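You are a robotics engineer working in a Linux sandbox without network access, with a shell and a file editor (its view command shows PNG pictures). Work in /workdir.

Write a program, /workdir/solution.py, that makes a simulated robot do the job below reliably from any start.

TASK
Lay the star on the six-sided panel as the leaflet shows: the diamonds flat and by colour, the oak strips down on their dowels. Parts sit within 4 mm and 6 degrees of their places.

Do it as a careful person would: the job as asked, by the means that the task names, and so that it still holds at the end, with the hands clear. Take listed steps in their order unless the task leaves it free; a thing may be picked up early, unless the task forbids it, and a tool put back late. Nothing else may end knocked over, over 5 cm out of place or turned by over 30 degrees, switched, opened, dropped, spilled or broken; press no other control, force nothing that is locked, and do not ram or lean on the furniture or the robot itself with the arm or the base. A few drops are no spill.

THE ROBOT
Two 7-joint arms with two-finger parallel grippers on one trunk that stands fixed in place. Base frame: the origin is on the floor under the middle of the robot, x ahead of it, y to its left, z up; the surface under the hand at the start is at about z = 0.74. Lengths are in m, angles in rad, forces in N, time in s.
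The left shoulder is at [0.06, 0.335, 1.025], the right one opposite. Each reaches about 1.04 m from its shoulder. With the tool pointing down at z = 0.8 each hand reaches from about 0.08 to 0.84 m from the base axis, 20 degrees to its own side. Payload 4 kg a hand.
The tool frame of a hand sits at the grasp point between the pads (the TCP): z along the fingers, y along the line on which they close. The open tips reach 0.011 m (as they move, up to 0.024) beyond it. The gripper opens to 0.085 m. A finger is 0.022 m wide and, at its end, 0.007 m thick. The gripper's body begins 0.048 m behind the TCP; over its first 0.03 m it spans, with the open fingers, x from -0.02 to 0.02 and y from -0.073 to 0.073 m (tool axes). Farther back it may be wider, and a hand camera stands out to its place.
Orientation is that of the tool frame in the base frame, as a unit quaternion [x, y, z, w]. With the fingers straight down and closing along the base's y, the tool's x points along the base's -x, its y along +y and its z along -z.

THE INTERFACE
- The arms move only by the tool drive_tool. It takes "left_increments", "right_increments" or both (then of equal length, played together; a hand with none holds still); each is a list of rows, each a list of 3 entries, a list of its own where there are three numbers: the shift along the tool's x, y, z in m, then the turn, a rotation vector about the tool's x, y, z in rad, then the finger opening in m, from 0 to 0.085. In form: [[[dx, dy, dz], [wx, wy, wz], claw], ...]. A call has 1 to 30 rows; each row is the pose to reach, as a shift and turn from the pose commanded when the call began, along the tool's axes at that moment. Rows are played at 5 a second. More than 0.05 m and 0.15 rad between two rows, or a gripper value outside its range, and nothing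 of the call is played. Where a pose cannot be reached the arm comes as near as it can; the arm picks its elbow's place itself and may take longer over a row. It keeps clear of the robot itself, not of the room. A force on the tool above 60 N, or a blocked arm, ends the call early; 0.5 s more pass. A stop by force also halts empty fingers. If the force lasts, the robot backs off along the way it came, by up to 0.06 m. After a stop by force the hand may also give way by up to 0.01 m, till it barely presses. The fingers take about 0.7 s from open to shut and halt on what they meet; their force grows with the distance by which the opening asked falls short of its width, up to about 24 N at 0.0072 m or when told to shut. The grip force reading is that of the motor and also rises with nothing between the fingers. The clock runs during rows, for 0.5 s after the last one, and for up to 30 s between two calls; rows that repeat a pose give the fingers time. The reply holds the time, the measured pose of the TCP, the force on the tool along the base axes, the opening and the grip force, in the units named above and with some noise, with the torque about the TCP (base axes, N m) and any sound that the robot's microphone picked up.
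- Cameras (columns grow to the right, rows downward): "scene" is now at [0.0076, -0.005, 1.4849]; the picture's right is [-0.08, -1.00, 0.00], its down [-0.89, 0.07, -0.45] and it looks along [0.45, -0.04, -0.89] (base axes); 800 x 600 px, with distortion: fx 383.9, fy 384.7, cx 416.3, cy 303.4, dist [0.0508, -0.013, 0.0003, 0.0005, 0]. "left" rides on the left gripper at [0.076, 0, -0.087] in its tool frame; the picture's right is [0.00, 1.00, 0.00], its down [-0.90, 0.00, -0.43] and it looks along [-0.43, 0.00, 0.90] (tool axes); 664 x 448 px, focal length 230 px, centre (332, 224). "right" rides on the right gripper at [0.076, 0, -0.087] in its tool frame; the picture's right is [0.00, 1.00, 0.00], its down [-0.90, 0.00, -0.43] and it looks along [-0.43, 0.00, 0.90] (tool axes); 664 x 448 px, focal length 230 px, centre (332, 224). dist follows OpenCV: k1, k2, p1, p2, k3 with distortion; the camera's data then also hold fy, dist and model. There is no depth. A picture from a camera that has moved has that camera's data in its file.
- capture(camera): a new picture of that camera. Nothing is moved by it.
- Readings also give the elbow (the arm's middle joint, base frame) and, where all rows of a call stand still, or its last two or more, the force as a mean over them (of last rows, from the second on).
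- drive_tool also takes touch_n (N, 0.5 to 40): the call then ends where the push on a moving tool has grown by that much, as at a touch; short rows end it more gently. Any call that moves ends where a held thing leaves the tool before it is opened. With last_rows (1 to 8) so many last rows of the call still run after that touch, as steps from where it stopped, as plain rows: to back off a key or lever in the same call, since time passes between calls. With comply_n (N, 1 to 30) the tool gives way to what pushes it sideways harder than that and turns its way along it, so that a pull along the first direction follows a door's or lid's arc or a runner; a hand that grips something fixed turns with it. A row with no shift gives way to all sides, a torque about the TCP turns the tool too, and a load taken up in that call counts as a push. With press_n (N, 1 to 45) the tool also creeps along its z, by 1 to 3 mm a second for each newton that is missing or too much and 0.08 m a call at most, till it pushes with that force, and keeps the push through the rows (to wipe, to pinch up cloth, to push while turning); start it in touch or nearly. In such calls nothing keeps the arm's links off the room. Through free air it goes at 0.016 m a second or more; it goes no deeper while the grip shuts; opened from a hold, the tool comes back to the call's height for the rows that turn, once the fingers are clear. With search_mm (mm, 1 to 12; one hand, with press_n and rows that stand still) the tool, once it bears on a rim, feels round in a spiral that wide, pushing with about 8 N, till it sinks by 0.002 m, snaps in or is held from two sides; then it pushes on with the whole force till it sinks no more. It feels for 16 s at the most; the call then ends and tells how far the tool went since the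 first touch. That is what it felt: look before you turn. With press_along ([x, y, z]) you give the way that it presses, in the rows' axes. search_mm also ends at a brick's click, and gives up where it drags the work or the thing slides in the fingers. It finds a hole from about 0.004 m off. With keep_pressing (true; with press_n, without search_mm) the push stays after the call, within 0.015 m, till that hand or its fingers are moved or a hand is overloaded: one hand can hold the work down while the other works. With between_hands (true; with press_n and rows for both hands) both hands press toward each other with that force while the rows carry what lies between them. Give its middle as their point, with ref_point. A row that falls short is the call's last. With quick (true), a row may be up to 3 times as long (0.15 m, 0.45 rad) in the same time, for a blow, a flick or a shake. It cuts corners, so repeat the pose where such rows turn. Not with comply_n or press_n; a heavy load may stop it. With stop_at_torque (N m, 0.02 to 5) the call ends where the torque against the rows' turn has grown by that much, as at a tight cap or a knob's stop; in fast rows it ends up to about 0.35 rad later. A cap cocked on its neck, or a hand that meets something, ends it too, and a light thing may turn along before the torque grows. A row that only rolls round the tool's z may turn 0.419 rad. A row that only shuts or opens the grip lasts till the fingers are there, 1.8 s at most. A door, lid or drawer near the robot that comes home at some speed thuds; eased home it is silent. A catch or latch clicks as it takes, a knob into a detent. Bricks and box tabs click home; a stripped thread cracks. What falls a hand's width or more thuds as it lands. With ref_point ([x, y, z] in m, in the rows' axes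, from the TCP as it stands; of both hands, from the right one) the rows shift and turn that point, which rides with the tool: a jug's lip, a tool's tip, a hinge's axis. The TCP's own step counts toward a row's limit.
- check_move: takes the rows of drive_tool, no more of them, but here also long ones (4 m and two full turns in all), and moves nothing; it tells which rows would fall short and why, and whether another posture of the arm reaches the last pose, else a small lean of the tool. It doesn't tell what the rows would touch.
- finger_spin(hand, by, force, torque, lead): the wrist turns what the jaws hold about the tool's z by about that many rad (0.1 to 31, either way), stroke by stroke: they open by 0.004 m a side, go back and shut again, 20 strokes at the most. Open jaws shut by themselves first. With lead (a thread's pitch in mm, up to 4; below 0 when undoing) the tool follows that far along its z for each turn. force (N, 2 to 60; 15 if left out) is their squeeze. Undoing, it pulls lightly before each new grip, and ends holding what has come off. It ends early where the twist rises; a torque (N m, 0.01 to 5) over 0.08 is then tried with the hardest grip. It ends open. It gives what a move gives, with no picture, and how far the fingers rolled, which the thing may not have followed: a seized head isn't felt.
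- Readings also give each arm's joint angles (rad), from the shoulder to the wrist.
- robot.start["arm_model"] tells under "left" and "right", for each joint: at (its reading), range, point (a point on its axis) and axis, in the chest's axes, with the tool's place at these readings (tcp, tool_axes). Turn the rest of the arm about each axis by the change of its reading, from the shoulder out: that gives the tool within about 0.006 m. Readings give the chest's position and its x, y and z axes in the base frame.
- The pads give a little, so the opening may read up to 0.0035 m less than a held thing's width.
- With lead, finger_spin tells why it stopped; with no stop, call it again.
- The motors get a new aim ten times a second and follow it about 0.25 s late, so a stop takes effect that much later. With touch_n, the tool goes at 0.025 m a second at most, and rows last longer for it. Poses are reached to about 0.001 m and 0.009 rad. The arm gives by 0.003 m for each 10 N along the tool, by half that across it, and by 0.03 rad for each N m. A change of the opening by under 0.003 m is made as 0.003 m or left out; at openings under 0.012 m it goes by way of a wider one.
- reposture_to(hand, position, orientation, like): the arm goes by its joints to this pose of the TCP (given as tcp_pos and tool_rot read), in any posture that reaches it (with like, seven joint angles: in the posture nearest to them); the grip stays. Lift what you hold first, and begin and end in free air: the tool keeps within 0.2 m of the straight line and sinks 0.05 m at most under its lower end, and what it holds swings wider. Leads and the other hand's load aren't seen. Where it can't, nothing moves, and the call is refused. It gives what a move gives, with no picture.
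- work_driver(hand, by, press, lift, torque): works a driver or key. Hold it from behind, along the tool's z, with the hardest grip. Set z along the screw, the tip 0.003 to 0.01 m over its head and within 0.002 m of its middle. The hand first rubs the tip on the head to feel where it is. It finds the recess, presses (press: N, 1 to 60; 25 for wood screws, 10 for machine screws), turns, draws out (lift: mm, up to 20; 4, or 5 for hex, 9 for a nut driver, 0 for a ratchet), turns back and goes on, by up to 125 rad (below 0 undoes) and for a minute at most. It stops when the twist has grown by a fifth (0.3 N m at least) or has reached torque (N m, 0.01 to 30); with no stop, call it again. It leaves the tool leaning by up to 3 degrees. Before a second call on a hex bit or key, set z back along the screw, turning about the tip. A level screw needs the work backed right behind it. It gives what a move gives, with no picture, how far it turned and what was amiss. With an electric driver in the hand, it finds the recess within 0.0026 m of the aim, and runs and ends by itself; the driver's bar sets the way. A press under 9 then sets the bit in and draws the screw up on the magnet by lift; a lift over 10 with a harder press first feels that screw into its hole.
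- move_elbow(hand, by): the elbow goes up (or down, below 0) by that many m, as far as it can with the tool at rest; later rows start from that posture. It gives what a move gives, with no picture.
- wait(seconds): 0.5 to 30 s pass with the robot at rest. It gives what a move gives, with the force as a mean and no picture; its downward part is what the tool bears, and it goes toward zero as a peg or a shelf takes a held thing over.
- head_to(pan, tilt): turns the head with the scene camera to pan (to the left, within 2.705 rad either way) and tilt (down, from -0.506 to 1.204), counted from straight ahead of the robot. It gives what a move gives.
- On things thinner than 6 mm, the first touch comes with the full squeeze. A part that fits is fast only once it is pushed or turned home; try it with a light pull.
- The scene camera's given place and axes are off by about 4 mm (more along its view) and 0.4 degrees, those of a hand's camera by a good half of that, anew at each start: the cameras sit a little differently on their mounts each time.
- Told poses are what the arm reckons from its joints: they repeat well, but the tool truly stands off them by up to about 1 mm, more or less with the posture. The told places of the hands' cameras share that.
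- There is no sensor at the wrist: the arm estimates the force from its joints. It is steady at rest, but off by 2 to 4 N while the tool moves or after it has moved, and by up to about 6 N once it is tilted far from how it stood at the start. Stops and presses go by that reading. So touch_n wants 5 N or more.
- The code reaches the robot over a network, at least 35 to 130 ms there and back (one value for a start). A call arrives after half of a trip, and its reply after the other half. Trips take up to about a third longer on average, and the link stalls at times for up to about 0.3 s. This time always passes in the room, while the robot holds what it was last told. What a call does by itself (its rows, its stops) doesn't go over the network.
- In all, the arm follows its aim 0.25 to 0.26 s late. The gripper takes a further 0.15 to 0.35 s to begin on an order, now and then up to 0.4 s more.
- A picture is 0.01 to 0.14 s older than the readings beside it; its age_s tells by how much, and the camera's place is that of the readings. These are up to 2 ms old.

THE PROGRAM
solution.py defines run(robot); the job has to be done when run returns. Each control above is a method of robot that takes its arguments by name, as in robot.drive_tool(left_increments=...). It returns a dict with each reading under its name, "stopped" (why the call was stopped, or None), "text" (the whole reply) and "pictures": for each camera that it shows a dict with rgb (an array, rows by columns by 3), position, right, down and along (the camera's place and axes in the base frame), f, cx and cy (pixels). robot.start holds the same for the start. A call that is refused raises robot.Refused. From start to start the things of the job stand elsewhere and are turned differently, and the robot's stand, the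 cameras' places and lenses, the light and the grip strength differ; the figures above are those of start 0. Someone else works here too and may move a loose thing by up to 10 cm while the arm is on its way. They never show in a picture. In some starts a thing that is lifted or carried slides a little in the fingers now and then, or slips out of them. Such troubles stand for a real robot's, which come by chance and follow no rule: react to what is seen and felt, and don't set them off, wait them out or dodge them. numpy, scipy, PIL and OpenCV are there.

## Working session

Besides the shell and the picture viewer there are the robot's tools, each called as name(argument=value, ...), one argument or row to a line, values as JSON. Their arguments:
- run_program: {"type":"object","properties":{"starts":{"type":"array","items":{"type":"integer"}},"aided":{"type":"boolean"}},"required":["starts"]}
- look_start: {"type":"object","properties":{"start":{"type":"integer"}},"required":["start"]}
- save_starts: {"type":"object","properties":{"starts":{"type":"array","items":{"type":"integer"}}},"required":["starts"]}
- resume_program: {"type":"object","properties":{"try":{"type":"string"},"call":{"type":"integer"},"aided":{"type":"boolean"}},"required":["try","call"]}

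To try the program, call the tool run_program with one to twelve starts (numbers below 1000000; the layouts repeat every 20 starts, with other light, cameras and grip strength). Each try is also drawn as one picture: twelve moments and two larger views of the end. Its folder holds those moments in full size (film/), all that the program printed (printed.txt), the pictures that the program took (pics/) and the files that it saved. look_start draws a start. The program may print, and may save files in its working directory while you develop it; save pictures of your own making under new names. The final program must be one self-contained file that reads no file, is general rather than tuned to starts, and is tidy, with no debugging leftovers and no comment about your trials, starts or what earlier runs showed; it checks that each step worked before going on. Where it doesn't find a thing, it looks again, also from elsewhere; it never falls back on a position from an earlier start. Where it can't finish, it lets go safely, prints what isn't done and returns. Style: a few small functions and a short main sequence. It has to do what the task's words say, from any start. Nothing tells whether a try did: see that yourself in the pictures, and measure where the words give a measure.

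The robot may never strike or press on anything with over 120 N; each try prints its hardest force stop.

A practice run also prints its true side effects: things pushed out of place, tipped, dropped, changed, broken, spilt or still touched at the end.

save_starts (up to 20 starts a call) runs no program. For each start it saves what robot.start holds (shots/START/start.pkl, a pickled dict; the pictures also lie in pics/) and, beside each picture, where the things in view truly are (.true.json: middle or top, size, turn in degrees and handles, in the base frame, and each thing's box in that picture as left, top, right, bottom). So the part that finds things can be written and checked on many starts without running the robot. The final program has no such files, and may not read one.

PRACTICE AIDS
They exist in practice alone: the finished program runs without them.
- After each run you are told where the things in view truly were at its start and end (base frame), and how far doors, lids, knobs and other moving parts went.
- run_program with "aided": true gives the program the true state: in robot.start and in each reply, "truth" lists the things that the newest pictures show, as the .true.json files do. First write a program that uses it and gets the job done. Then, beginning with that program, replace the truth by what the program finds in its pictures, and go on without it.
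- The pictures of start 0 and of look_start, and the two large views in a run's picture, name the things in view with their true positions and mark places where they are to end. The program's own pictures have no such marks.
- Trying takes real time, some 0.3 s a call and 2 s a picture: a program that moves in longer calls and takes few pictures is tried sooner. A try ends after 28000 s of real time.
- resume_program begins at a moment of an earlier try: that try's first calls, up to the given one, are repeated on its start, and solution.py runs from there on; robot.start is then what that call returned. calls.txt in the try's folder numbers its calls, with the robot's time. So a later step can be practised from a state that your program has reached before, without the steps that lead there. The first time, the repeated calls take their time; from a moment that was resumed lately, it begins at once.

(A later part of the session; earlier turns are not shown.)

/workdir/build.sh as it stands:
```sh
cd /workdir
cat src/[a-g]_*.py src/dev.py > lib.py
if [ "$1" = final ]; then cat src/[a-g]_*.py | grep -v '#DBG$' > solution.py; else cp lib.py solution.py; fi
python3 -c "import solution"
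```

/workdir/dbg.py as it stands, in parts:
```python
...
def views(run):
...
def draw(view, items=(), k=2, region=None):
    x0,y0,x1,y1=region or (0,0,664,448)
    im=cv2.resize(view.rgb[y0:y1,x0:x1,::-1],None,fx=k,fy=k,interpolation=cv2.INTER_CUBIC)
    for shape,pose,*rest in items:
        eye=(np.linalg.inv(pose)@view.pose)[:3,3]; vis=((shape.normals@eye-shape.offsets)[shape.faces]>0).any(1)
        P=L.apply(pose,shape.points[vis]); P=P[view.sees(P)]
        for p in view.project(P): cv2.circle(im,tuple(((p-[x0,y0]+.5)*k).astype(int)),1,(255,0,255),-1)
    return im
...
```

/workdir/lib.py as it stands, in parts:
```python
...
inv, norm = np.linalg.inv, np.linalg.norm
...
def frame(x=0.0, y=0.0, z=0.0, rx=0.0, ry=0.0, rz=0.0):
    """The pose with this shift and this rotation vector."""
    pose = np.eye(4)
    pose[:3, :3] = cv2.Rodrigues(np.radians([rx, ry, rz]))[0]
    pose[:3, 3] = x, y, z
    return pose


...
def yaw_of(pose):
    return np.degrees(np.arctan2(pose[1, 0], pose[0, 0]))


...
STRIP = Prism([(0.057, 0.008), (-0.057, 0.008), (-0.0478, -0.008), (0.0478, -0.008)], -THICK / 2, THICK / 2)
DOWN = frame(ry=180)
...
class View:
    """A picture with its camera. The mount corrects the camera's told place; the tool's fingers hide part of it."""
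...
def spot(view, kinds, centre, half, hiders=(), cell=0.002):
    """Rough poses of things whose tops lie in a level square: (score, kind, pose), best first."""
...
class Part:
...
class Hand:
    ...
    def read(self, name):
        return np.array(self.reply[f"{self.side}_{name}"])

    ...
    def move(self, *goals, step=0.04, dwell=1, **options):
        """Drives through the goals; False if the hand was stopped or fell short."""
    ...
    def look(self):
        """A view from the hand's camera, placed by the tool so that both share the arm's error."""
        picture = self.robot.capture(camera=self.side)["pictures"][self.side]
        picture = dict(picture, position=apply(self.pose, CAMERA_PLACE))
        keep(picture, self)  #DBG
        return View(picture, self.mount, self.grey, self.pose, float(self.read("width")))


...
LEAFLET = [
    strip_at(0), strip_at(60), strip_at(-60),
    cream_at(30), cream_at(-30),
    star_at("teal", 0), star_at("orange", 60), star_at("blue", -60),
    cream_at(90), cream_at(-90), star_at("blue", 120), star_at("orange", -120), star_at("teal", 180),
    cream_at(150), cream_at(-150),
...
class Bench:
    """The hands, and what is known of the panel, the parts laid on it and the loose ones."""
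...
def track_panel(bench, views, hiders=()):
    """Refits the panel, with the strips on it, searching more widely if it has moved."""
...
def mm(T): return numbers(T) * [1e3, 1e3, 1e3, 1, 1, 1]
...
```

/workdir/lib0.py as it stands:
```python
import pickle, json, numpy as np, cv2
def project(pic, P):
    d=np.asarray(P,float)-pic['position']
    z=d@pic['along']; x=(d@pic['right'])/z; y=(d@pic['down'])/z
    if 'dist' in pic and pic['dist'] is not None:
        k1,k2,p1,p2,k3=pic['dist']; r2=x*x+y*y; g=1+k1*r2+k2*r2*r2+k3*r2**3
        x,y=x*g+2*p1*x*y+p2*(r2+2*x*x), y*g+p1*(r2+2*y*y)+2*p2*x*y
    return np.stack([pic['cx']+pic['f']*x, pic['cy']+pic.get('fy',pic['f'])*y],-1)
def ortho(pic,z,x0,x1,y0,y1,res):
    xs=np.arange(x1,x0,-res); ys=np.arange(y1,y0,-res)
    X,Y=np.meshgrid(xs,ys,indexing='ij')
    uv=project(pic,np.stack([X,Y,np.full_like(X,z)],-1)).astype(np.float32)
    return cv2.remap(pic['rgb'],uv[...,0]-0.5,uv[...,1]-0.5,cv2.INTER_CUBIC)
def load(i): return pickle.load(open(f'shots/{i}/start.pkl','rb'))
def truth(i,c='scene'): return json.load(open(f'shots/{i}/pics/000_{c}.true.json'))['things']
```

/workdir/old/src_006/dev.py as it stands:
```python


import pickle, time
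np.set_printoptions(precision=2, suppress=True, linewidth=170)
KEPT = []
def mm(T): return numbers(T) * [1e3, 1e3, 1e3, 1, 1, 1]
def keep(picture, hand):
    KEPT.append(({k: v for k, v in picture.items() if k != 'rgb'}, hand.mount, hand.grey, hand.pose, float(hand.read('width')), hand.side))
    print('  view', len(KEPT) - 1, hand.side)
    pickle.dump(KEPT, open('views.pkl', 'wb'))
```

```bash
cd /workdir && sed -n 110,135p runs/011_start3/printed.txt | cut -c1-200; grep -h -B1 "^  down" runs/011_*/printed.txt | grep -v "^--" | cut -c1-120 | head -70
```

```text
   holes [np.float32(-0.042033434), np.float32(-0.071318865)]
  measure oak [486.02 351.15 756.22  -0.24   1.36 -89.84] roll 0
   shows oak [(116, 0.82), (87, 0.83)] 124 1.0
  grasp 0.3970734878323471 90.0 0.018
  gripped 0.016 [-0.15 -0.18 -0.28  0.    0.   -0.17]
  view 28 left 213.7
  hold [ 0.03 -0.35 -0.36  0.   -0.06 -0.01] z 25.3 [34.7  17.12 16.48 26.8  30.22 19.21 10.22] 0.016   shows oak [(70, 0.85)] 62 0.87
  panel [535.83  71.48 761.47  -0.01   0.05  -0.87] 185 0.71
  entry [ 0.26 -0.15 11.16 -0.33  0.04  0.15]
  down [ 0.5  -0.25  5.26 -0.3  -0.07  0.03] depth 7.1 False
  view 29 left 221.3
  hold [-0.01 -0.09  0.19  0.01 -0.05  0.12] z 24.9 [34.53 11.09 14.68 31.77 30.2  21.23 17.76] 0.016   shows oak [(71, 0.84)] 62 0.86
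  panel [536.4   71.13 761.21   0.     0.02  -1.19] 186 0.75
  entry [ 0.31 -1.28 11.3  -0.18 -0.08  0.12]
  down [ 0.53 -1.21 -0.5  -0.06 -0.05 -0.35] depth 6.9 False
  pressed -0.5
  view 30 left 241.1
  view 31 left 243.0
  panel [536.02  69.07 761.06   0.03   0.01  -1.34] 430 0.74
  placed 0 oak [-0.1   0.42 -0.58  0.05 -0.57 -0.57] [1.   1.14]   shows oak [(83, 0.84), (91, 0.89)] 124 0.71
  placed 1 oak [-0.31  0.41 -0.68  0.53  0.03  0.1 ] [0.67 0.78]   shows oak [(78, 0.82), (81, 0.95)] 124 1.0
ROUND place 2 oak laid 2 loose 16 missing [] t 243.0 cpu 29 [ 0.4   0.64 -0.33  1.52  0.23  1.02 -0.24]
  grasp 0.3816776670305832 -85.0 0.01
  view 32 right 248.8
   spot oak 0.32 [ 622.1  -213.51  756.3   -90.  ]
  grasp 0.40667766703058317 -90.0 0.0093
  entry [ 0.86 -0.12 10.87 -0.36  0.2  -0.31]
  down [ 0.37  0.21  6.76 -0.28 -0.04  0.18] depth 7.2 False
  entry [-0.02 -1.61 10.88  0.09 -0.1   0.24]
  down [-0.42 -0.78  4.9   0.09  0.39 -0.24] depth 7.3 False
  entry [ 0.74  1.47 10.73  0.16 -0.08  0.06]
  down [ 0.6   0.56  6.93 -0.09  0.   -0.02] depth 6.9 False
  entry [ 0.3  -1.06 10.35  0.32  0.36 -0.05]
  down [ 1.57 -0.39  7.74  0.48  0.2  -0.05] depth 7.3 False
  entry [-1.09 -0.45 10.96  0.08  0.05 -0.13]
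  down [-0.59  0.05 -0.15 -0.16 -0.19 -0.29] depth 7.5 False
  entry [-0.16  0.44 11.7  -0.03 -0.31 -0.13]
  down [-0.21 -0.55 -0.4  -0.03  0.01  0.44] depth 6.6 False
  entry [ 0.1   0.28 11.05 -0.06  0.09  0.09]
  down [ 0.08  0.16 -0.45 -0.06 -0.07  0.01] depth 5.0 False
  entry [ 0.21  0.34 10.75  0.13  0.03 -0.09]
  down [ 0.03 -0.34  5.35  0.13  0.03 -0.09] depth 8.0 False
  entry [ 0.11 -0.41 11.06  0.17  0.19  0.18]
  down [-0.41 -1.4   5.16  0.14  0.3   0.18] depth 7.8 False
  entry [-0.08  1.34 11.8  -0.26 -0.   -0.19]
  down [-0.06  1.11  6.5  -0.26 -0.   -0.19] depth 7.7 False
  entry [ 1.89  1.23 13.8   0.12 -0.42  0.13]
  down [ 0.84  0.4  11.29 -0.16 -0.26  0.02] depth 7.7 False
  entry [-1.16  0.16 10.04 -0.11  0.14 -0.  ]
  down [-1.77  0.08  4.85  0.22  0.23 -0.01] depth 7.9 False
  entry [ 0.26 -0.15 11.16 -0.33  0.04  0.15]
  down [ 0.5  -0.25  5.26 -0.3  -0.07  0.03] depth 7.1 False
  entry [ 0.31 -1.28 11.3  -0.18 -0.08  0.12]
  down [ 0.53 -1.21 -0.5  -0.06 -0.05 -0.35] depth 6.9 False
  entry [-0.13 -0.57 11.3   0.1  -0.11 -0.38]
  down [-0.43  0.14  5.99 -0.32  0.12  0.09] depth 4.5 False
  entry [ 0.35 -1.27 11.06 -0.02 -0.17 -0.14]
  down [ 0.3  -1.35  8.06 -0.02 -0.17 -0.14] depth 4.8 False
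  entry [ 0.08  0.69 11.11 -0.08  0.08 -0.05]
  down [ 0.26  0.82  6.01 -0.08  0.08 -0.16] depth 5.1 False
  entry [ 1.03  0.55 10.09 -0.07  0.2   0.18]
  down [ 0.78 -0.07  0.29  0.1  -0.08  0.18] depth 5.3 False
  entry [-0.3  -0.46 11.01 -0.18  0.25 -0.11]
  down [-0.01  0.83  6.91  0.56 -0.26 -0.12] depth 7.9 True
  entry [ 0.19  0.13 11.05  0.03 -0.01 -0.15]
  down [ 0.08 -0.06  6.95  0.03 -0.01 -0.15] depth 6.7 True
  entry [-0.53  0.3  11.4  -0.15  0.18 -0.12]
  down [ 0.52  0.41  6.5  -0.17  0.07 -0.12] depth 6.4 True
  entry [-0.83  0.1  11.01 -0.21 -0.14 -0.13]
  down [ 0.02 -0.12  6.11 -0.07 -0.06 -0.13] depth 6.6 True
  entry [-0.35  0.2  10.4  -0.15 -0.17 -0.17]
  down [ 0.15 -0.28  6.4   0.11 -0.22 -0.17] depth 6.1 True
  entry [-0.31 -0.47 10.93 -0.26  0.17 -0.05]
  down [0.02 0.36 6.03 0.13 0.04 0.27] depth 6.1 True
  entry [ 0.28 -0.11 11.15  0.09 -0.09  0.1 ]
  down [-0.39  0.04 -0.85 -0.23  0.07  0.18] depth 6.0 False
  entry [ 0.15  0.51 11.09  0.15 -0.17  0.04]
  down [-0.19 -0.16 -0.31  0.17  0.19 -0.32] depth 6.2 False
  entry [ 0.15  0.51 10.76  0.14  0.3   0.14]
  down [ 0.12 -0.4   6.36 -0.34  0.14  0.14] depth 6.8 False
  entry [-0.45 -1.3  11.09 -0.18 -0.06 -0.44]
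  down [-0.21 -0.92  5.29 -0.02  0.1  -0.04] depth 6.5 False
  entry [-0.35  1.7  11.47  0.06 -0.02  0.02]
  down [ 0.02  0.97  7.07 -0.02  0.06  0.02] depth 6.6 False
  entry [ 1.84  0.   11.69  0.05 -0.04  0.06]
  down [ 1.31 -0.03  6.89 -0.03  0.04  0.06] depth 6.5 False
  entry [-1.79  0.75 10.42 -0.03  0.02  0.08]
  down [-0.71 -0.53 -0.88 -0.03 -0.14 -0.32] depth 6.6 False
  entry [-0.44 -0.31 10.67 -0.19  0.07 -0.21]
  down [-0.3   0.34 -0.73 -0.16 -0.04 -0.21] depth 6.3 False
  entry [-0.7   0.02 10.93 -0.09 -0.18 -0.08]
  down [ 0.16 -0.2   6.23 -0.17 -0.04  0.03] depth 6.6 False
  entry [ 0.37 -0.82 11.59  0.02  0.27  0.3 ]
  down [-0.73 -1.18 -0.2   0.41 -0.07 -0.07] depth 6.5 False
  entry [ 0.48 -0.13 10.26  0.15  0.15 -0.04]
  down [ 0.39 -0.08  6.86  0.15  0.15 -0.04] depth 7.9 True
```

```bash
cd /workdir && cat sheet.py && python3 - <<'E'
from dbg import *
V=views('011_start3')
ims=[draw(V[i],[],2.2,(150,100,520,400)) for i in (19,20,22,23)]
cv2.imwrite('pics/a.png',np.vstack([np.hstack(ims[:2]),np.hstack(ims[2:])]))
E
```

```text
import sys, cv2, numpy as np
def sheet(ims,out,cols=2,scale=1.0):
    ims=[cv2.resize(i,None,fx=scale,fy=scale,interpolation=cv2.INTER_CUBIC if scale>1 else cv2.INTER_AREA) for i in ims]
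    h=max(i.shape[0] for i in ims); w=max(i.shape[1] for i in ims); rows=(len(ims)+cols-1)//cols
    W=np.zeros((rows*h,cols*w,3),np.uint8)
    for k,i in enumerate(ims): W[(k//cols)*h:(k//cols)*h+i.shape[0],(k%cols)*w:(k%cols)*w+i.shape[1]]=i
    cv2.imwrite(out,W)
if __name__=='__main__':
    ims=[]
    for f in sys.argv[4:]:
        i=cv2.imread(f); cv2.putText(i,f.split('/')[-1],(5,15),0,0.5,(0,0,255),1); ims.append(i)
    sheet(ims,sys.argv[1],int(sys.argv[2]),float(sys.argv[3]))
```

View /workdir/pics/a.png

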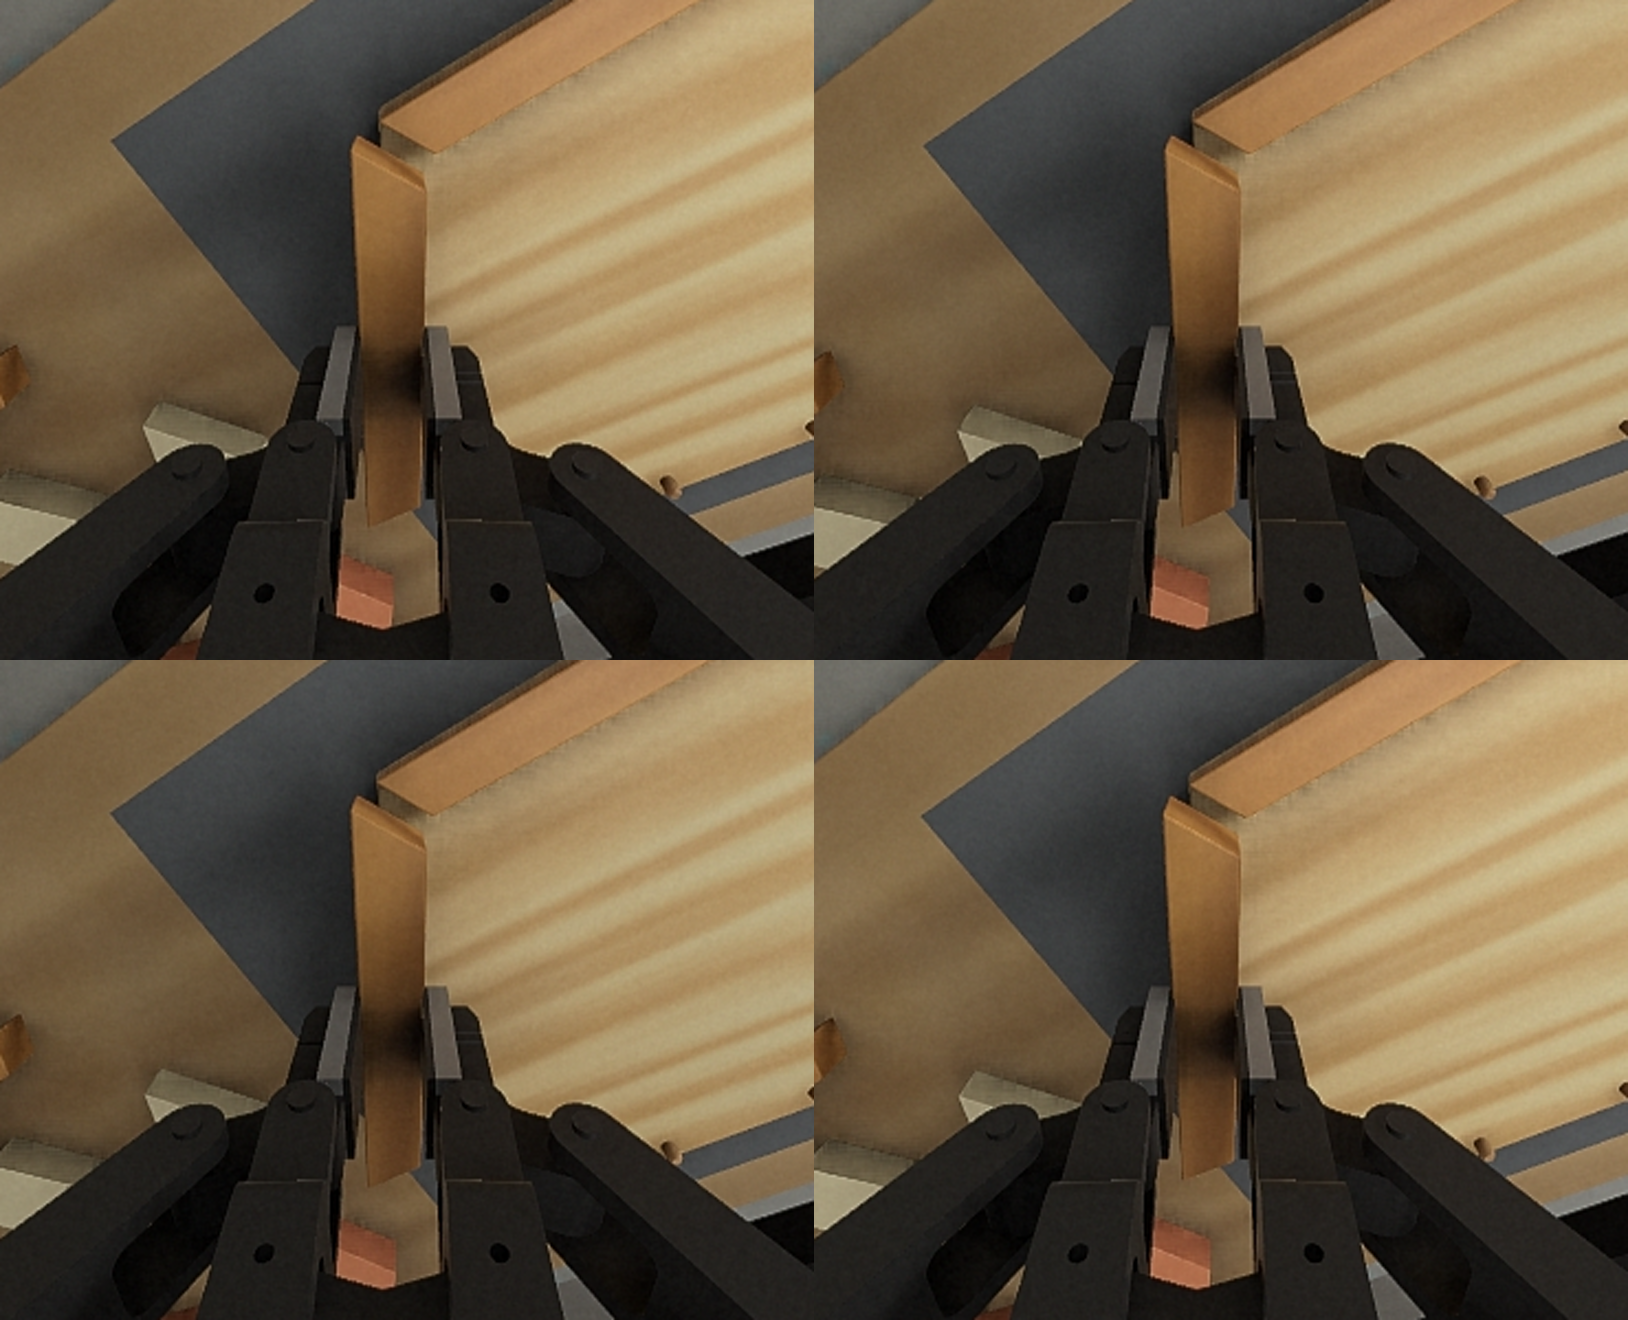

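```bash
cd /workdir && sed -n 50,95p runs/011_start3/calls.txt | cut -c1-160; grep -n "search_mm" -r old | head
```

```text
50 104.6 s drive_tool
51 107.2 s drive_tool
52 109.8 s drive_tool
53 110.7 s drive_tool
54 112.5 s drive_tool
55 113.8 s drive_tool
56 116.0 s drive_tool
57 118.6 s drive_tool
58 120.4 s drive_tool
59 121.1 s drive_tool
60 122.9 s drive_tool
61 123.0 s capture
62 124.7 s drive_tool
63 124.8 s capture
64 130.2 s drive_tool
65 132.6 s drive_tool
66 132.7 s capture
67 135.1 s drive_tool
68 135.2 s capture
69 137.3 s drive_tool
70 139.9 s drive_tool
71 142.2 s drive_tool
72 146.0 s drive_tool
73 146.1 s capture
74 147.5 s drive_tool
75 150.1 s drive_tool
76 152.1 s drive_tool
77 153.7 s drive_tool
78 153.8 s capture
79 155.2 s drive_tool
80 157.8 s drive_tool
81 159.9 s drive_tool
82 161.4 s drive_tool
83 161.5 s capture
84 162.9 s drive_tool
85 165.5 s drive_tool
86 167.6 s drive_tool
87 169.2 s drive_tool
88 169.2 s capture
89 170.7 s drive_tool
90 173.2 s drive_tool
91 174.9 s drive_tool
92 176.5 s drive_tool
93 176.6 s capture
94 177.8 s drive_tool
95 180.4 s drive_tool
```

```bash
cd /workdir && cat > exp1.py <<'E'

def restore(robot, run, k):
    st = pickle.load(open(f'/workdir/runs/{run}/bench.pkl', 'rb'))[k]
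    bench = Bench(robot)
    bench.home, bench.panel = st['home'], st['panel']
    bench.laid = {LEAFLET[i]: v for i, v in st['laid'].items()}
    bench.tried = Counter({LEAFLET[i]: v for i, v in st['tried'].items()})
    bench.loose = [Part(*p) for p in st['loose']]
    for h, (m, g) in zip(bench.hands, st['cams']):
        h.mount, h.grey, h.ready = m, g, True
        h.opening = float(np.clip(h.read('width'), 0, 0.085))
    bench.hand = bench.hands[st['side'] == 'right']
    return bench
E
cat > exp2.py <<'E'

def run(robot):
    bench = restore(robot, '011_start3', 1)
    hand = bench.hands[0]; hand.opening = 0.0
    base = hand.pose
    def panel():
        hand.move(frame(z=0.023) @ base, dwell=3)
        v = hand.look()
        track_panel(bench, [v], [(STRIP, hand.pose @ frame(z=0.025) @ frame(rz=r) @ DOWN, 0.003) for r in (0, 180)])
    panel()
    for dx, dy in (0, 0), (0, 2), (0, -2), (2, 0), (-2, 0), (1.5, 1.5):
        hand.move(base @ frame(dx * 1e-3, dy * 1e-3), dwell=3)
        t = hand.reply['time_s']
        hand.move(hand.pose, dwell=2, press_n=10, search_mm=4)
        print('offset', dx, dy, '->', mm(inv(base) @ hand.pose), hand.reply['time_s'] - t, hand.read('wrist_force'), hand.reply['stopped'])
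        print('   ', hand.reply['text'][:400].replace('\n', ' | '))
        hand.move(frame(z=0.012) @ hand.pose, step=0.004)
        panel()
E
sh build.sh && cat lib.py exp1.py exp2.py > solution.py
```

```text
(no output)
```

resume_program(
  try="011_start3",
  call=75,
)

```text
start 3: the program ran to its end; ended at 236 s after 32 calls; force stops 0; side effects: star strip1 is still touched; picture: runs/012_start3/film.png
truly, at the start (base frame, m): oak edge strip middle [0.666, -0.046, 0.757], turned -93.0 degrees; oak edge strip middle [0.667, 0.287, 0.757], turned -90.0 degrees; oak edge strip middle [0.717, -0.274, 0.754], turned 41.0 degrees; oak edge strip middle [0.716, 0.475, 0.748], turned 100.0 degrees; oak edge strip middle [0.622, -0.213, 0.757], turned -90.0 degrees; oak edge strip middle [0.622, 0.357, 0.757], turned -90.0 degrees; teal diamond middle [0.543, -0.141, 0.757], turned 6.0 degrees; orange diamond middle [0.423, 0.388, 0.757], turned -65.0 degrees; blue diamond middle [0.553, 0.51, 0.755], turned 20.0 degrees; teal diamond middle [0.415, -0.335, 0.757], turned -89.0 degrees; orange diamond middle [0.435, 0.267, 0.757], turned -4.0 degrees; blue diamond middle [0.54, -0.218, 0.757], turned 3.0 degrees; cream diamond middle [0.366, -0.087, 0.756], turned 113.0 degrees; cream diamond middle [0.401, -0.202, 0.757], turned 34.0 degrees; cream diamond middle [0.361, 0.496, 0.754], turned 61.0 degrees; cream diamond middle [0.54, 0.267, 0.757], turned 5.0 degrees
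truly, at the end (base frame, m): oak edge strip middle [0.632, 0.069, 0.769], turned -90.0 degrees; oak edge strip middle [0.583, 0.152, 0.805], turned -30.0 degrees; oak edge strip middle [0.717, -0.274, 0.754], turned 41.0 degrees; oak edge strip middle [0.716, 0.475, 0.748], turned 100.0 degrees; oak edge strip middle [0.622, -0.213, 0.757], turned -90.0 degrees; oak edge strip middle [0.622, 0.357, 0.757], turned -90.0 degrees; teal diamond middle [0.543, -0.141, 0.757], turned 6.0 degrees; orange diamond middle [0.423, 0.388, 0.757], turned -65.0 degrees; blue diamond middle [0.553, 0.511, 0.754], turned 21.0 degrees; teal diamond middle [0.415, -0.335, 0.757], turned -89.0 degrees; orange diamond middle [0.435, 0.267, 0.757], turned -4.0 degrees; blue diamond middle [0.54, -0.218, 0.757], turned 3.0 degrees; cream diamond middle [0.366, -0.087, 0.756], turned 114.0 degrees; cream diamond middle [0.401, -0.202, 0.757], turned 34.0 degrees; cream diamond middle [0.36, 0.496, 0.754], turned 61.0 degrees; cream diamond middle [0.54, 0.267, 0.757], turned 5.0 degrees
35  0.32  1.   -0.05] 0.016 stopped in row 3 (left hand): it sank and bears again, or is held from two sides; the commanded pose
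offset 2 0 -> [ 3.37  4.99  4.39  0.64 -2.9  -0.11] 14.299999999999983 [-2.  -0.9  1.9] stopped in row 3 (left hand): it sank and bears again, or is held from two sides; the commanded pose is now the measured one
    time_s: 196.7 | left_tcp_pos: [0.5836, 0.1457, 0.8008] | left_tool_rot: [0.965, -0.26, -0.023, -0.013] | left_wrist_force: [-2.0, -0.9, 1.9] | left_mean force: [-0.99, -0.96, 7.95] | left_wrist_torque: [0.18, -0.36, 0.04] | left_width: 0.016 | left_finger_force: 36.7 | left_joint angles: [0.18, 0.89, -0.321, 1.349, 0.321, 1.002, -0.051] | left_elbow: [0.3822, 0.278, 1.2909] | right_tcp_pos: [0.4852, -0.3472, 0.9821] | 
  view 4 left 199.6
  panel [532.17  70.43 762.31   0.    -0.    -0.36] 211 0.07
  panel [542.67  71.1  761.87  -0.     0.04  -1.44] 146 0.72
offset -2 0 -> [-2.11  1.36  4.9   0.39  0.13 -0.36] 17.5 [ 2.4 -0.6  6.1] None
    time_s: 218.6 | left_tcp_pos: [0.5807, 0.1516, 0.8003] | left_tool_rot: [0.966, -0.258, 0.002, -0.004] | left_wrist_force: [2.4, -0.6, 6.1] | left_mean force: [-0.41, -1.31, 7.41] | left_wrist_torque: [0.35, 0.08, -0.06] | left_width: 0.016 | left_finger_force: 37.0 | left_joint angles: [0.159, 0.852, -0.311, 1.436, 0.309, 0.899, -0.042] | left_elbow: [0.372, 0.286, 1.303] | right_tcp_pos: [0.4852, -0.3471, 0.9821] | r
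  view 5 left 221.5
  panel [542.88  71.   761.95   0.     0.04  -1.43] 145 0.75
   SHORT left 233.3 [586.6  148.4  792.2    0.    -0.   149.51] [ -3.81   0.62 -13.     0.14   0.08  -0.  ] [-0.4 -1.5  0.6] [ 0.16  0.88 -0.3   1.41  0.3   0.9  -0.02] 0.016 stopped in row 3 (left hand): it sank and bears again, or is held from two sides; the commanded pose
offset 1.5 1.5 -> [ 4.61  1.16 13.   -0.11  0.03  0.22] 10.300000000000011 [-0.4 -1.5  0.6] stopped in row 3 (left hand): it sank and bears again, or is held from two sides; the commanded pose is now the measured one
    time_s: 233.3 | left_tcp_pos: [0.5866, 0.1484, 0.7922] | left_tool_rot: [0.965, -0.263, 0.0, 0.0] | left_wrist_force: [-0.4, -1.5, 0.6] | left_mean force: [-1.07, -0.94, 7.23] | left_wrist_torque: [0.26, -0.01, 0.08] | left_width: 0.016 | left_finger_force: 37.1 | left_joint angles: [0.162, 0.876, -0.305, 1.408, 0.3, 0.901, -0.019] | left_elbow: [0.379, 0.2831, 1.295] | right_tcp_pos: [0.4853, -0.3471, 0.9821] | right_
  view 6 left 236.3
  panel [541.46  70.07 761.93   0.     0.02  -0.68] 139 0.78
```

```bash
cd /workdir && grep -E "^offset|panel" runs/012_start3/printed.txt | cut -c1-220
```

```text
  panel [536.81  72.86 762.08   0.01   0.    -0.41] 174 0.62
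offset 0 0 -> [-2.39  3.85 12.39 -0.22  0.06  0.  ] 5.299999999999983 [-0.6 -0.3  0.2] stopped in row 3 (left hand): it sank and bears again, or is held from two sides; the commanded pose is now the measured one
  panel [534.37  71.2  762.02  -0.01   0.01  -0.33] 125 0.74
offset 0 2 -> [-3.76  4.08 12.49 -0.06 -0.22  0.  ] 5.099999999999994 [ 0.3 -1.6  0.5] stopped in row 3 (left hand): it sank and bears again, or is held from two sides; the commanded pose is now the measured one
  panel [532.67  71.08 761.61  -0.01   0.03  -0.19] 207 0.66
offset 0 -2 -> [-1.24 -7.47 12.52 -0.08  0.14 -0.  ] 5.900000000000006 [ 0.1 -1.8  1.3] stopped in row 3 (left hand): it sank and bears again, or is held from two sides; the commanded pose is now the measured one
  panel [532.66  71.09 761.73  -0.    -0.01  -0.28] 208 0.65
offset 2 0 -> [ 3.37  4.99  4.39  0.64 -2.9  -0.11] 14.299999999999983 [-2.  -0.9  1.9] stopped in row 3 (left hand): it sank and bears again, or is held from two sides; the commanded pose is now the measured one
  panel [532.17  70.43 762.31   0.    -0.    -0.36] 211 0.07
  panel [542.67  71.1  761.87  -0.     0.04  -1.44] 146 0.72
offset -2 0 -> [-2.11  1.36  4.9   0.39  0.13 -0.36] 17.5 [ 2.4 -0.6  6.1] None
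  panel [542.88  71.   761.95   0.     0.04  -1.43] 145 0.75
offset 1.5 1.5 -> [ 4.61  1.16 13.   -0.11  0.03  0.22] 10.300000000000011 [-0.4 -1.5  0.6] stopped in row 3 (left hand): it sank and bears again, or is held from two sides; the commanded pose is now the measured one
  panel [541.46  70.07 761.93   0.     0.02  -0.68] 139 0.78
```

```bash
cd /workdir && cat > exp2.py <<'E'

def run(robot):
    bench = restore(robot, '011_start3', 1)
    hand = bench.hands[0]; hand.opening = 0.0
    base = hand.pose
    def panel():
        hand.move(frame(z=0.023) @ base, dwell=3)
        v = hand.look()
        track_panel(bench, [v], [(STRIP, hand.pose @ frame(z=0.025) @ frame(rz=r) @ DOWN, 0.003) for r in (0, 180)])
    panel()
    for dx in (0, -1, 1, -2):
        row = []
        for dy in (-3, -2, -1, 0, 1, 2, 3):
            at = base @ frame(dx * 1e-3, dy * 1e-3)
            hand.move(at, dwell=3, step=0.01)
            hand.move(at @ frame(z=0.009), step=0.0015, touch_n=5)
            row.append(mm(inv(at) @ hand.pose)[:3].round(1).tolist())
            hand.move(at, step=0.004, dwell=0)
        print('offset', dx, row)
        panel()
E
cat lib.py exp1.py exp2.py > solution.py
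```

```text
(no output)
```

resume_program(
  try="011_start3",
  call=75,
)

```text
start 3: the program ran to its end; ended at 280 s after 94 calls; force stops 0; side effects: star strip1 is still touched; picture: runs/013_start3/film.png
truly, at the start (base frame, m): oak edge strip middle [0.666, -0.046, 0.757], turned -93.0 degrees; oak edge strip middle [0.667, 0.287, 0.757], turned -90.0 degrees; oak edge strip middle [0.717, -0.274, 0.754], turned 41.0 degrees; oak edge strip middle [0.716, 0.475, 0.748], turned 100.0 degrees; oak edge strip middle [0.622, -0.213, 0.757], turned -90.0 degrees; oak edge strip middle [0.622, 0.357, 0.757], turned -90.0 degrees; teal diamond middle [0.543, -0.141, 0.757], turned 6.0 degrees; orange diamond middle [0.423, 0.388, 0.757], turned -65.0 degrees; blue diamond middle [0.553, 0.51, 0.755], turned 20.0 degrees; teal diamond middle [0.415, -0.335, 0.757], turned -89.0 degrees; orange diamond middle [0.435, 0.267, 0.757], turned -4.0 degrees; blue diamond middle [0.54, -0.218, 0.757], turned 3.0 degrees; cream diamond middle [0.366, -0.087, 0.756], turned 113.0 degrees; cream diamond middle [0.401, -0.202, 0.757], turned 34.0 degrees; cream diamond middle [0.361, 0.496, 0.754], turned 61.0 degrees; cream diamond middle [0.54, 0.267, 0.757], turned 5.0 degrees
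truly, at the end (base frame, m): oak edge strip middle [0.626, 0.069, 0.769], turned -91.0 degrees; oak edge strip middle [0.583, 0.152, 0.804], turned -30.0 degrees; oak edge strip middle [0.717, -0.274, 0.754], turned 41.0 degrees; oak edge strip middle [0.716, 0.475, 0.748], turned 100.0 degrees; oak edge strip middle [0.622, -0.213, 0.757], turned -90.0 degrees; oak edge strip middle [0.622, 0.357, 0.757], turned -90.0 degrees; teal diamond middle [0.543, -0.141, 0.757], turned 6.0 degrees; orange diamond middle [0.423, 0.388, 0.757], turned -65.0 degrees; blue diamond middle [0.553, 0.511, 0.754], turned 21.0 degrees; teal diamond middle [0.415, -0.335, 0.757], turned -89.0 degrees; orange diamond middle [0.435, 0.267, 0.757], turned -4.0 degrees; blue diamond middle [0.54, -0.218, 0.757], turned 3.0 degrees; cream diamond middle [0.366, -0.087, 0.756], turned 114.0 degrees; cream diamond middle [0.401, -0.202, 0.757], turned 34.0 degrees; cream diamond middle [0.36, 0.496, 0.754], turned 61.0 degrees; cream diamond middle [0.54, 0.267, 0.757], turned 5.0 degrees
  view 0 left 151.4
  panel [536.81  72.82 762.07   0.01   0.    -0.41] 174 0.64
offset 0 [[0.3, 0.5, 4.4], [0.1, -0.5, 4.3], [0.1, -0.2, 4.1], [0.4, -0.2, 4.5], [-0.3, 0.3, 5.7], [-0.5, -0.1, 8.9], [0.3, -0.4, 5.7]]
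  view 1 left 183.6
  panel [536.63  71.92 762.01   0.02   0.02  -0.88] 177 0.66
offset -1 [[0.1, -0.1, 4.4], [-0.1, -0.0, 4.4], [-0.3, 0.2, 4.1], [0.3, 1.2, 5.9], [0.4, 1.0, 9.7], [-0.4, 0.2, 9.3], [0.4, 0.1, 8.5]]
  view 2 left 216.6
  panel [535.88  71.11 762.     0.01   0.02  -0.86] 179 0.65
offset 1 [[0.5, 0.3, 4.3], [-0.2, 0.3, 4.3], [-0.2, -0.5, 4.6], [-0.2, -0.2, 4.3], [0.3, 0.4, 4.1], [0.3, 0.1, 4.3], [-0.4, -0.1, 5.4]]
  view 3 left 248.4
  panel [536.14  70.62 761.87   0.02   0.02  -1.17] 180 0.68
offset -2 [[0.2, -0.1, 4.5], [-0.1, -0.7, 4.5], [0.1, 0.1, 4.5], [0.5, -0.3, 4.5], [-0.0, -0.1, 4.5], [0.1, 0.1, 4.4], [0.1, 0.7, 4.8]]
  view 4 left 279.4
  panel [536.27  70.82 762.07   0.01   0.01  -1.23] 180 0.66
```

```bash
cd /workdir && cat > exp2.py <<'E'

def run(robot):
    bench = restore(robot, '011_start3', 1)
    hand = bench.hands[0]; hand.opening = 0.0
    base = hand.pose
    print(repr(base))
    for dy in (0, -0.03, -0.018, 0.018, 0.03):
        hand.move(frame(z=0.023) @ base, dwell=0)
        hand.move(frame(z=0.023) @ base @ frame(y=dy), dwell=3)
        v = hand.look()
        track_panel(bench, [v], [(STRIP, hand.pose @ frame(z=0.025) @ frame(rz=r) @ DOWN, 0.003) for r in (0, 180)])
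    pickle.dump(base, open('base.pkl', 'wb'))
E
cat lib.py exp1.py exp2.py > solution.py
```

```text
(no output)
```

resume_program(
  try="011_start3",
  call=75,
)

```text
start 3: the program ran to its end; ended at 161 s after 15 calls; force stops 0; side effects: star strip1 is still touched; picture: runs/014_start3/film.png
truly, at the start (base frame, m): oak edge strip middle [0.666, -0.046, 0.757], turned -93.0 degrees; oak edge strip middle [0.667, 0.287, 0.757], turned -90.0 degrees; oak edge strip middle [0.717, -0.274, 0.754], turned 41.0 degrees; oak edge strip middle [0.716, 0.475, 0.748], turned 100.0 degrees; oak edge strip middle [0.622, -0.213, 0.757], turned -90.0 degrees; oak edge strip middle [0.622, 0.357, 0.757], turned -90.0 degrees; teal diamond middle [0.543, -0.141, 0.757], turned 6.0 degrees; orange diamond middle [0.423, 0.388, 0.757], turned -65.0 degrees; blue diamond middle [0.553, 0.51, 0.755], turned 20.0 degrees; teal diamond middle [0.415, -0.335, 0.757], turned -89.0 degrees; orange diamond middle [0.435, 0.267, 0.757], turned -4.0 degrees; blue diamond middle [0.54, -0.218, 0.757], turned 3.0 degrees; cream diamond middle [0.366, -0.087, 0.756], turned 113.0 degrees; cream diamond middle [0.401, -0.202, 0.757], turned 34.0 degrees; cream diamond middle [0.361, 0.496, 0.754], turned 61.0 degrees; cream diamond middle [0.54, 0.267, 0.757], turned 5.0 degrees
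truly, at the end (base frame, m): oak edge strip middle [0.627, 0.072, 0.769], turned -90.0 degrees; oak edge strip middle [0.568, 0.126, 0.805], turned -30.0 degrees; oak edge strip middle [0.717, -0.274, 0.754], turned 41.0 degrees; oak edge strip middle [0.716, 0.475, 0.748], turned 100.0 degrees; oak edge strip middle [0.622, -0.213, 0.757], turned -90.0 degrees; oak edge strip middle [0.622, 0.357, 0.757], turned -90.0 degrees; teal diamond middle [0.543, -0.141, 0.757], turned 6.0 degrees; orange diamond middle [0.423, 0.388, 0.757], turned -65.0 degrees; blue diamond middle [0.553, 0.51, 0.755], turned 20.0 degrees; teal diamond middle [0.415, -0.335, 0.757], turned -88.0 degrees; orange diamond middle [0.435, 0.267, 0.757], turned -4.0 degrees; blue diamond middle [0.54, -0.218, 0.757], turned 3.0 degrees; cream diamond middle [0.366, -0.087, 0.756], turned 114.0 degrees; cream diamond middle [0.401, -0.202, 0.757], turned 34.0 degrees; cream diamond middle [0.361, 0.496, 0.754], turned 61.0 degrees; cream diamond middle [0.54, 0.267, 0.757], turned 5.0 degrees
array([[ 0.86, -0.5 ,  0.  ,  0.58],
       [-0.5 , -0.86,  0.  ,  0.15],
       [-0.  , -0.  , -1.  ,  0.81],
       [ 0.  ,  0.  ,  0.  ,  1.  ]])
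  view 0 left 152.2
  panel [536.63  73.08 762.38  -0.     0.    -0.36] 169 0.67
  view 1 left 154.5
  panel [535.44  72.36 761.75  -0.03   0.07  -0.37] 251 0.74
  view 2 left 156.9
  panel [535.58  72.97 761.56  -0.03   0.06  -0.38] 208 0.75
  view 3 left 159.1
  panel [535.88  72.15 761.46   0.01   0.06  -0.29] 149 0.72
  view 4 left 161.4
  panel [535.69  72.27 761.26   0.01   0.08  -0.29] 155 0.83
```

```bash
cd /workdir && python3 - <<'E'
from dbg import *
V=views('014_start3')
P=L.frame(0.5368,0.0728,0.762,rz=-0.4)
ims=[draw(V[i],[(L.PANEL,P)],1.3) for i in (0,1,2,3)]
cv2.imwrite('pics/a.png',np.vstack([np.hstack(ims[:2]),np.hstack(ims[2:])]))
E
```

```text
(no output)
```

View /workdir/pics/a.png

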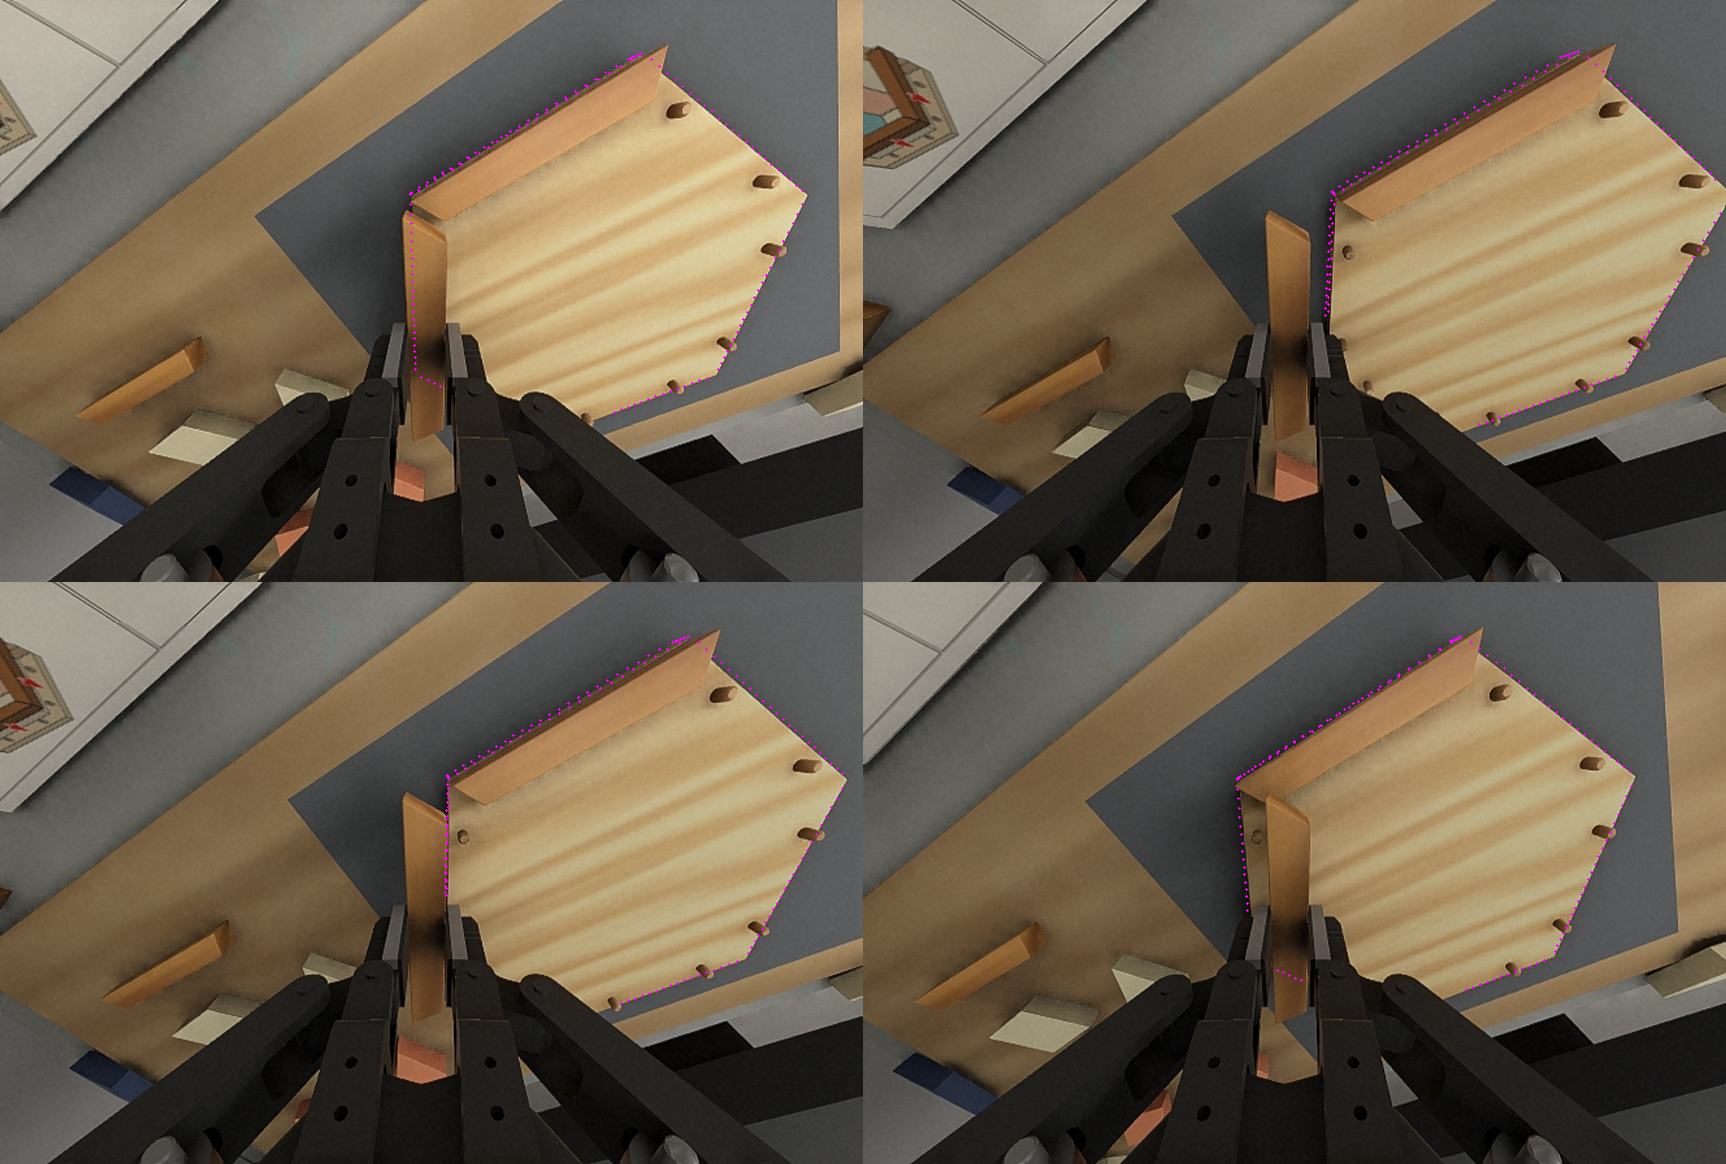

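```bash
cd /workdir && cat > t4.py <<'E'
import lib0, numpy as np, lib as L, pickle
out={}
for i in range(20):
    s=lib0.load(i)
    v=L.View(s['pictures']['scene'])
    f=L.spot(v,['panel'],np.array([0.55,0,0.76]),0.3,cell=0.003)
    P=f[0][2]; out[i]=P
    row=[]
    for sg in (1,-1):
        d=[np.linalg.norm((P@p.pose)[:3,3]+[0,0,0.017+0.034+0.3095]-[0.06,sg*0.335,1.025]) for p in L.LEAFLET]
        row.append(''.join('X' if x>0.728 else 'x' if x>0.715 else '.' for x in d))
    T={}
    for c in ('scene','left','right'):
        for th in lib0.truth(i,c): T[tuple(th['centre'])]=th
    left=sorted(th['name'][0].upper() if 'oak' not in th['name'] else 's' for th in T.values() if th['centre'][1]>P[1,3])
    right=sorted(th['name'][0].upper() if 'oak' not in th['name'] else 's' for th in T.values() if th['centre'][1]<P[1,3])
    print(i,P[:2,3].round(3),round(L.yaw_of(P)),'L',row[0],'R',row[1],''.join(left),''.join(right))
pickle.dump(out,open('panels.pkl','wb'))
E
python3 t4.py | grep -v score
```

```text
0 [ 0.48 -0.08] 0 L .................. R .................. BCCOOsss BCCTTsss
1 [0.59 0.07] 0 L .................. R XX.X....x......... BCCOOsss BCCTTsss
2 [ 0.53 -0.07] 0 L ..x............... R .................. BCCOOsss BCCTTsss
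3 [0.53 0.07] 0 L .................. R .x................ BCCOOsss BCCTTsss
4 [ 0.53 -0.07] 0 L ..x............... R .................. BCCOOsss BCCTTsss
5 [0.49 0.07] 0 L .................. R .................. BCCOOsss BCCTTsss
6 [ 0.48 -0.08] 0 L .................. R .................. BCCOOsss BCCTTsss
7 [ 0.59 -0.08] 0 L X.X.X..x.x........ R .................. BCCOOsss BCCTTsss
8 [0.53 0.07] 0 L .................. R .................. BCCOOsss BCCTTsss
9 [0.59 0.02] 0 L .................. R xx.x.............. BCCOOsss BCCTTsss
10 [ 0.49 -0.14] 0 L ..X............... R .................. BCCOOsss BCCTTsss
11 [ 0.5  -0.13] 0 L ..X.x............. R .................. BCCOOsss BCCTTsss
12 [0.54 0.03] 0 L .................. R .................. BCCOOsss BCCTTsss
13 [ 0.48 -0.13] 0 L ..x............... R .................. BCCOOsss BCCTTsss
14 [0.58 0.03] 0 L .................. R xx................ BCCOOsss BCCTTsss
15 [0.54 0.07] 0 L .................. R .x................ BCCOOsss BCCTTsss
16 [ 0.48 -0.08] 0 L .................. R .................. BCCOOsss BCCTTsss
17 [ 0.54 -0.08] 0 L ..x............... R .................. BCCOOsss BCCTTsss
18 [ 0.48 -0.13] 0 L ..x............... R .................. BCCOOsss BCCTTsss
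19 [0.49 0.03] 0 L .................. R .................. BCCOOsss BCCTTsss
```

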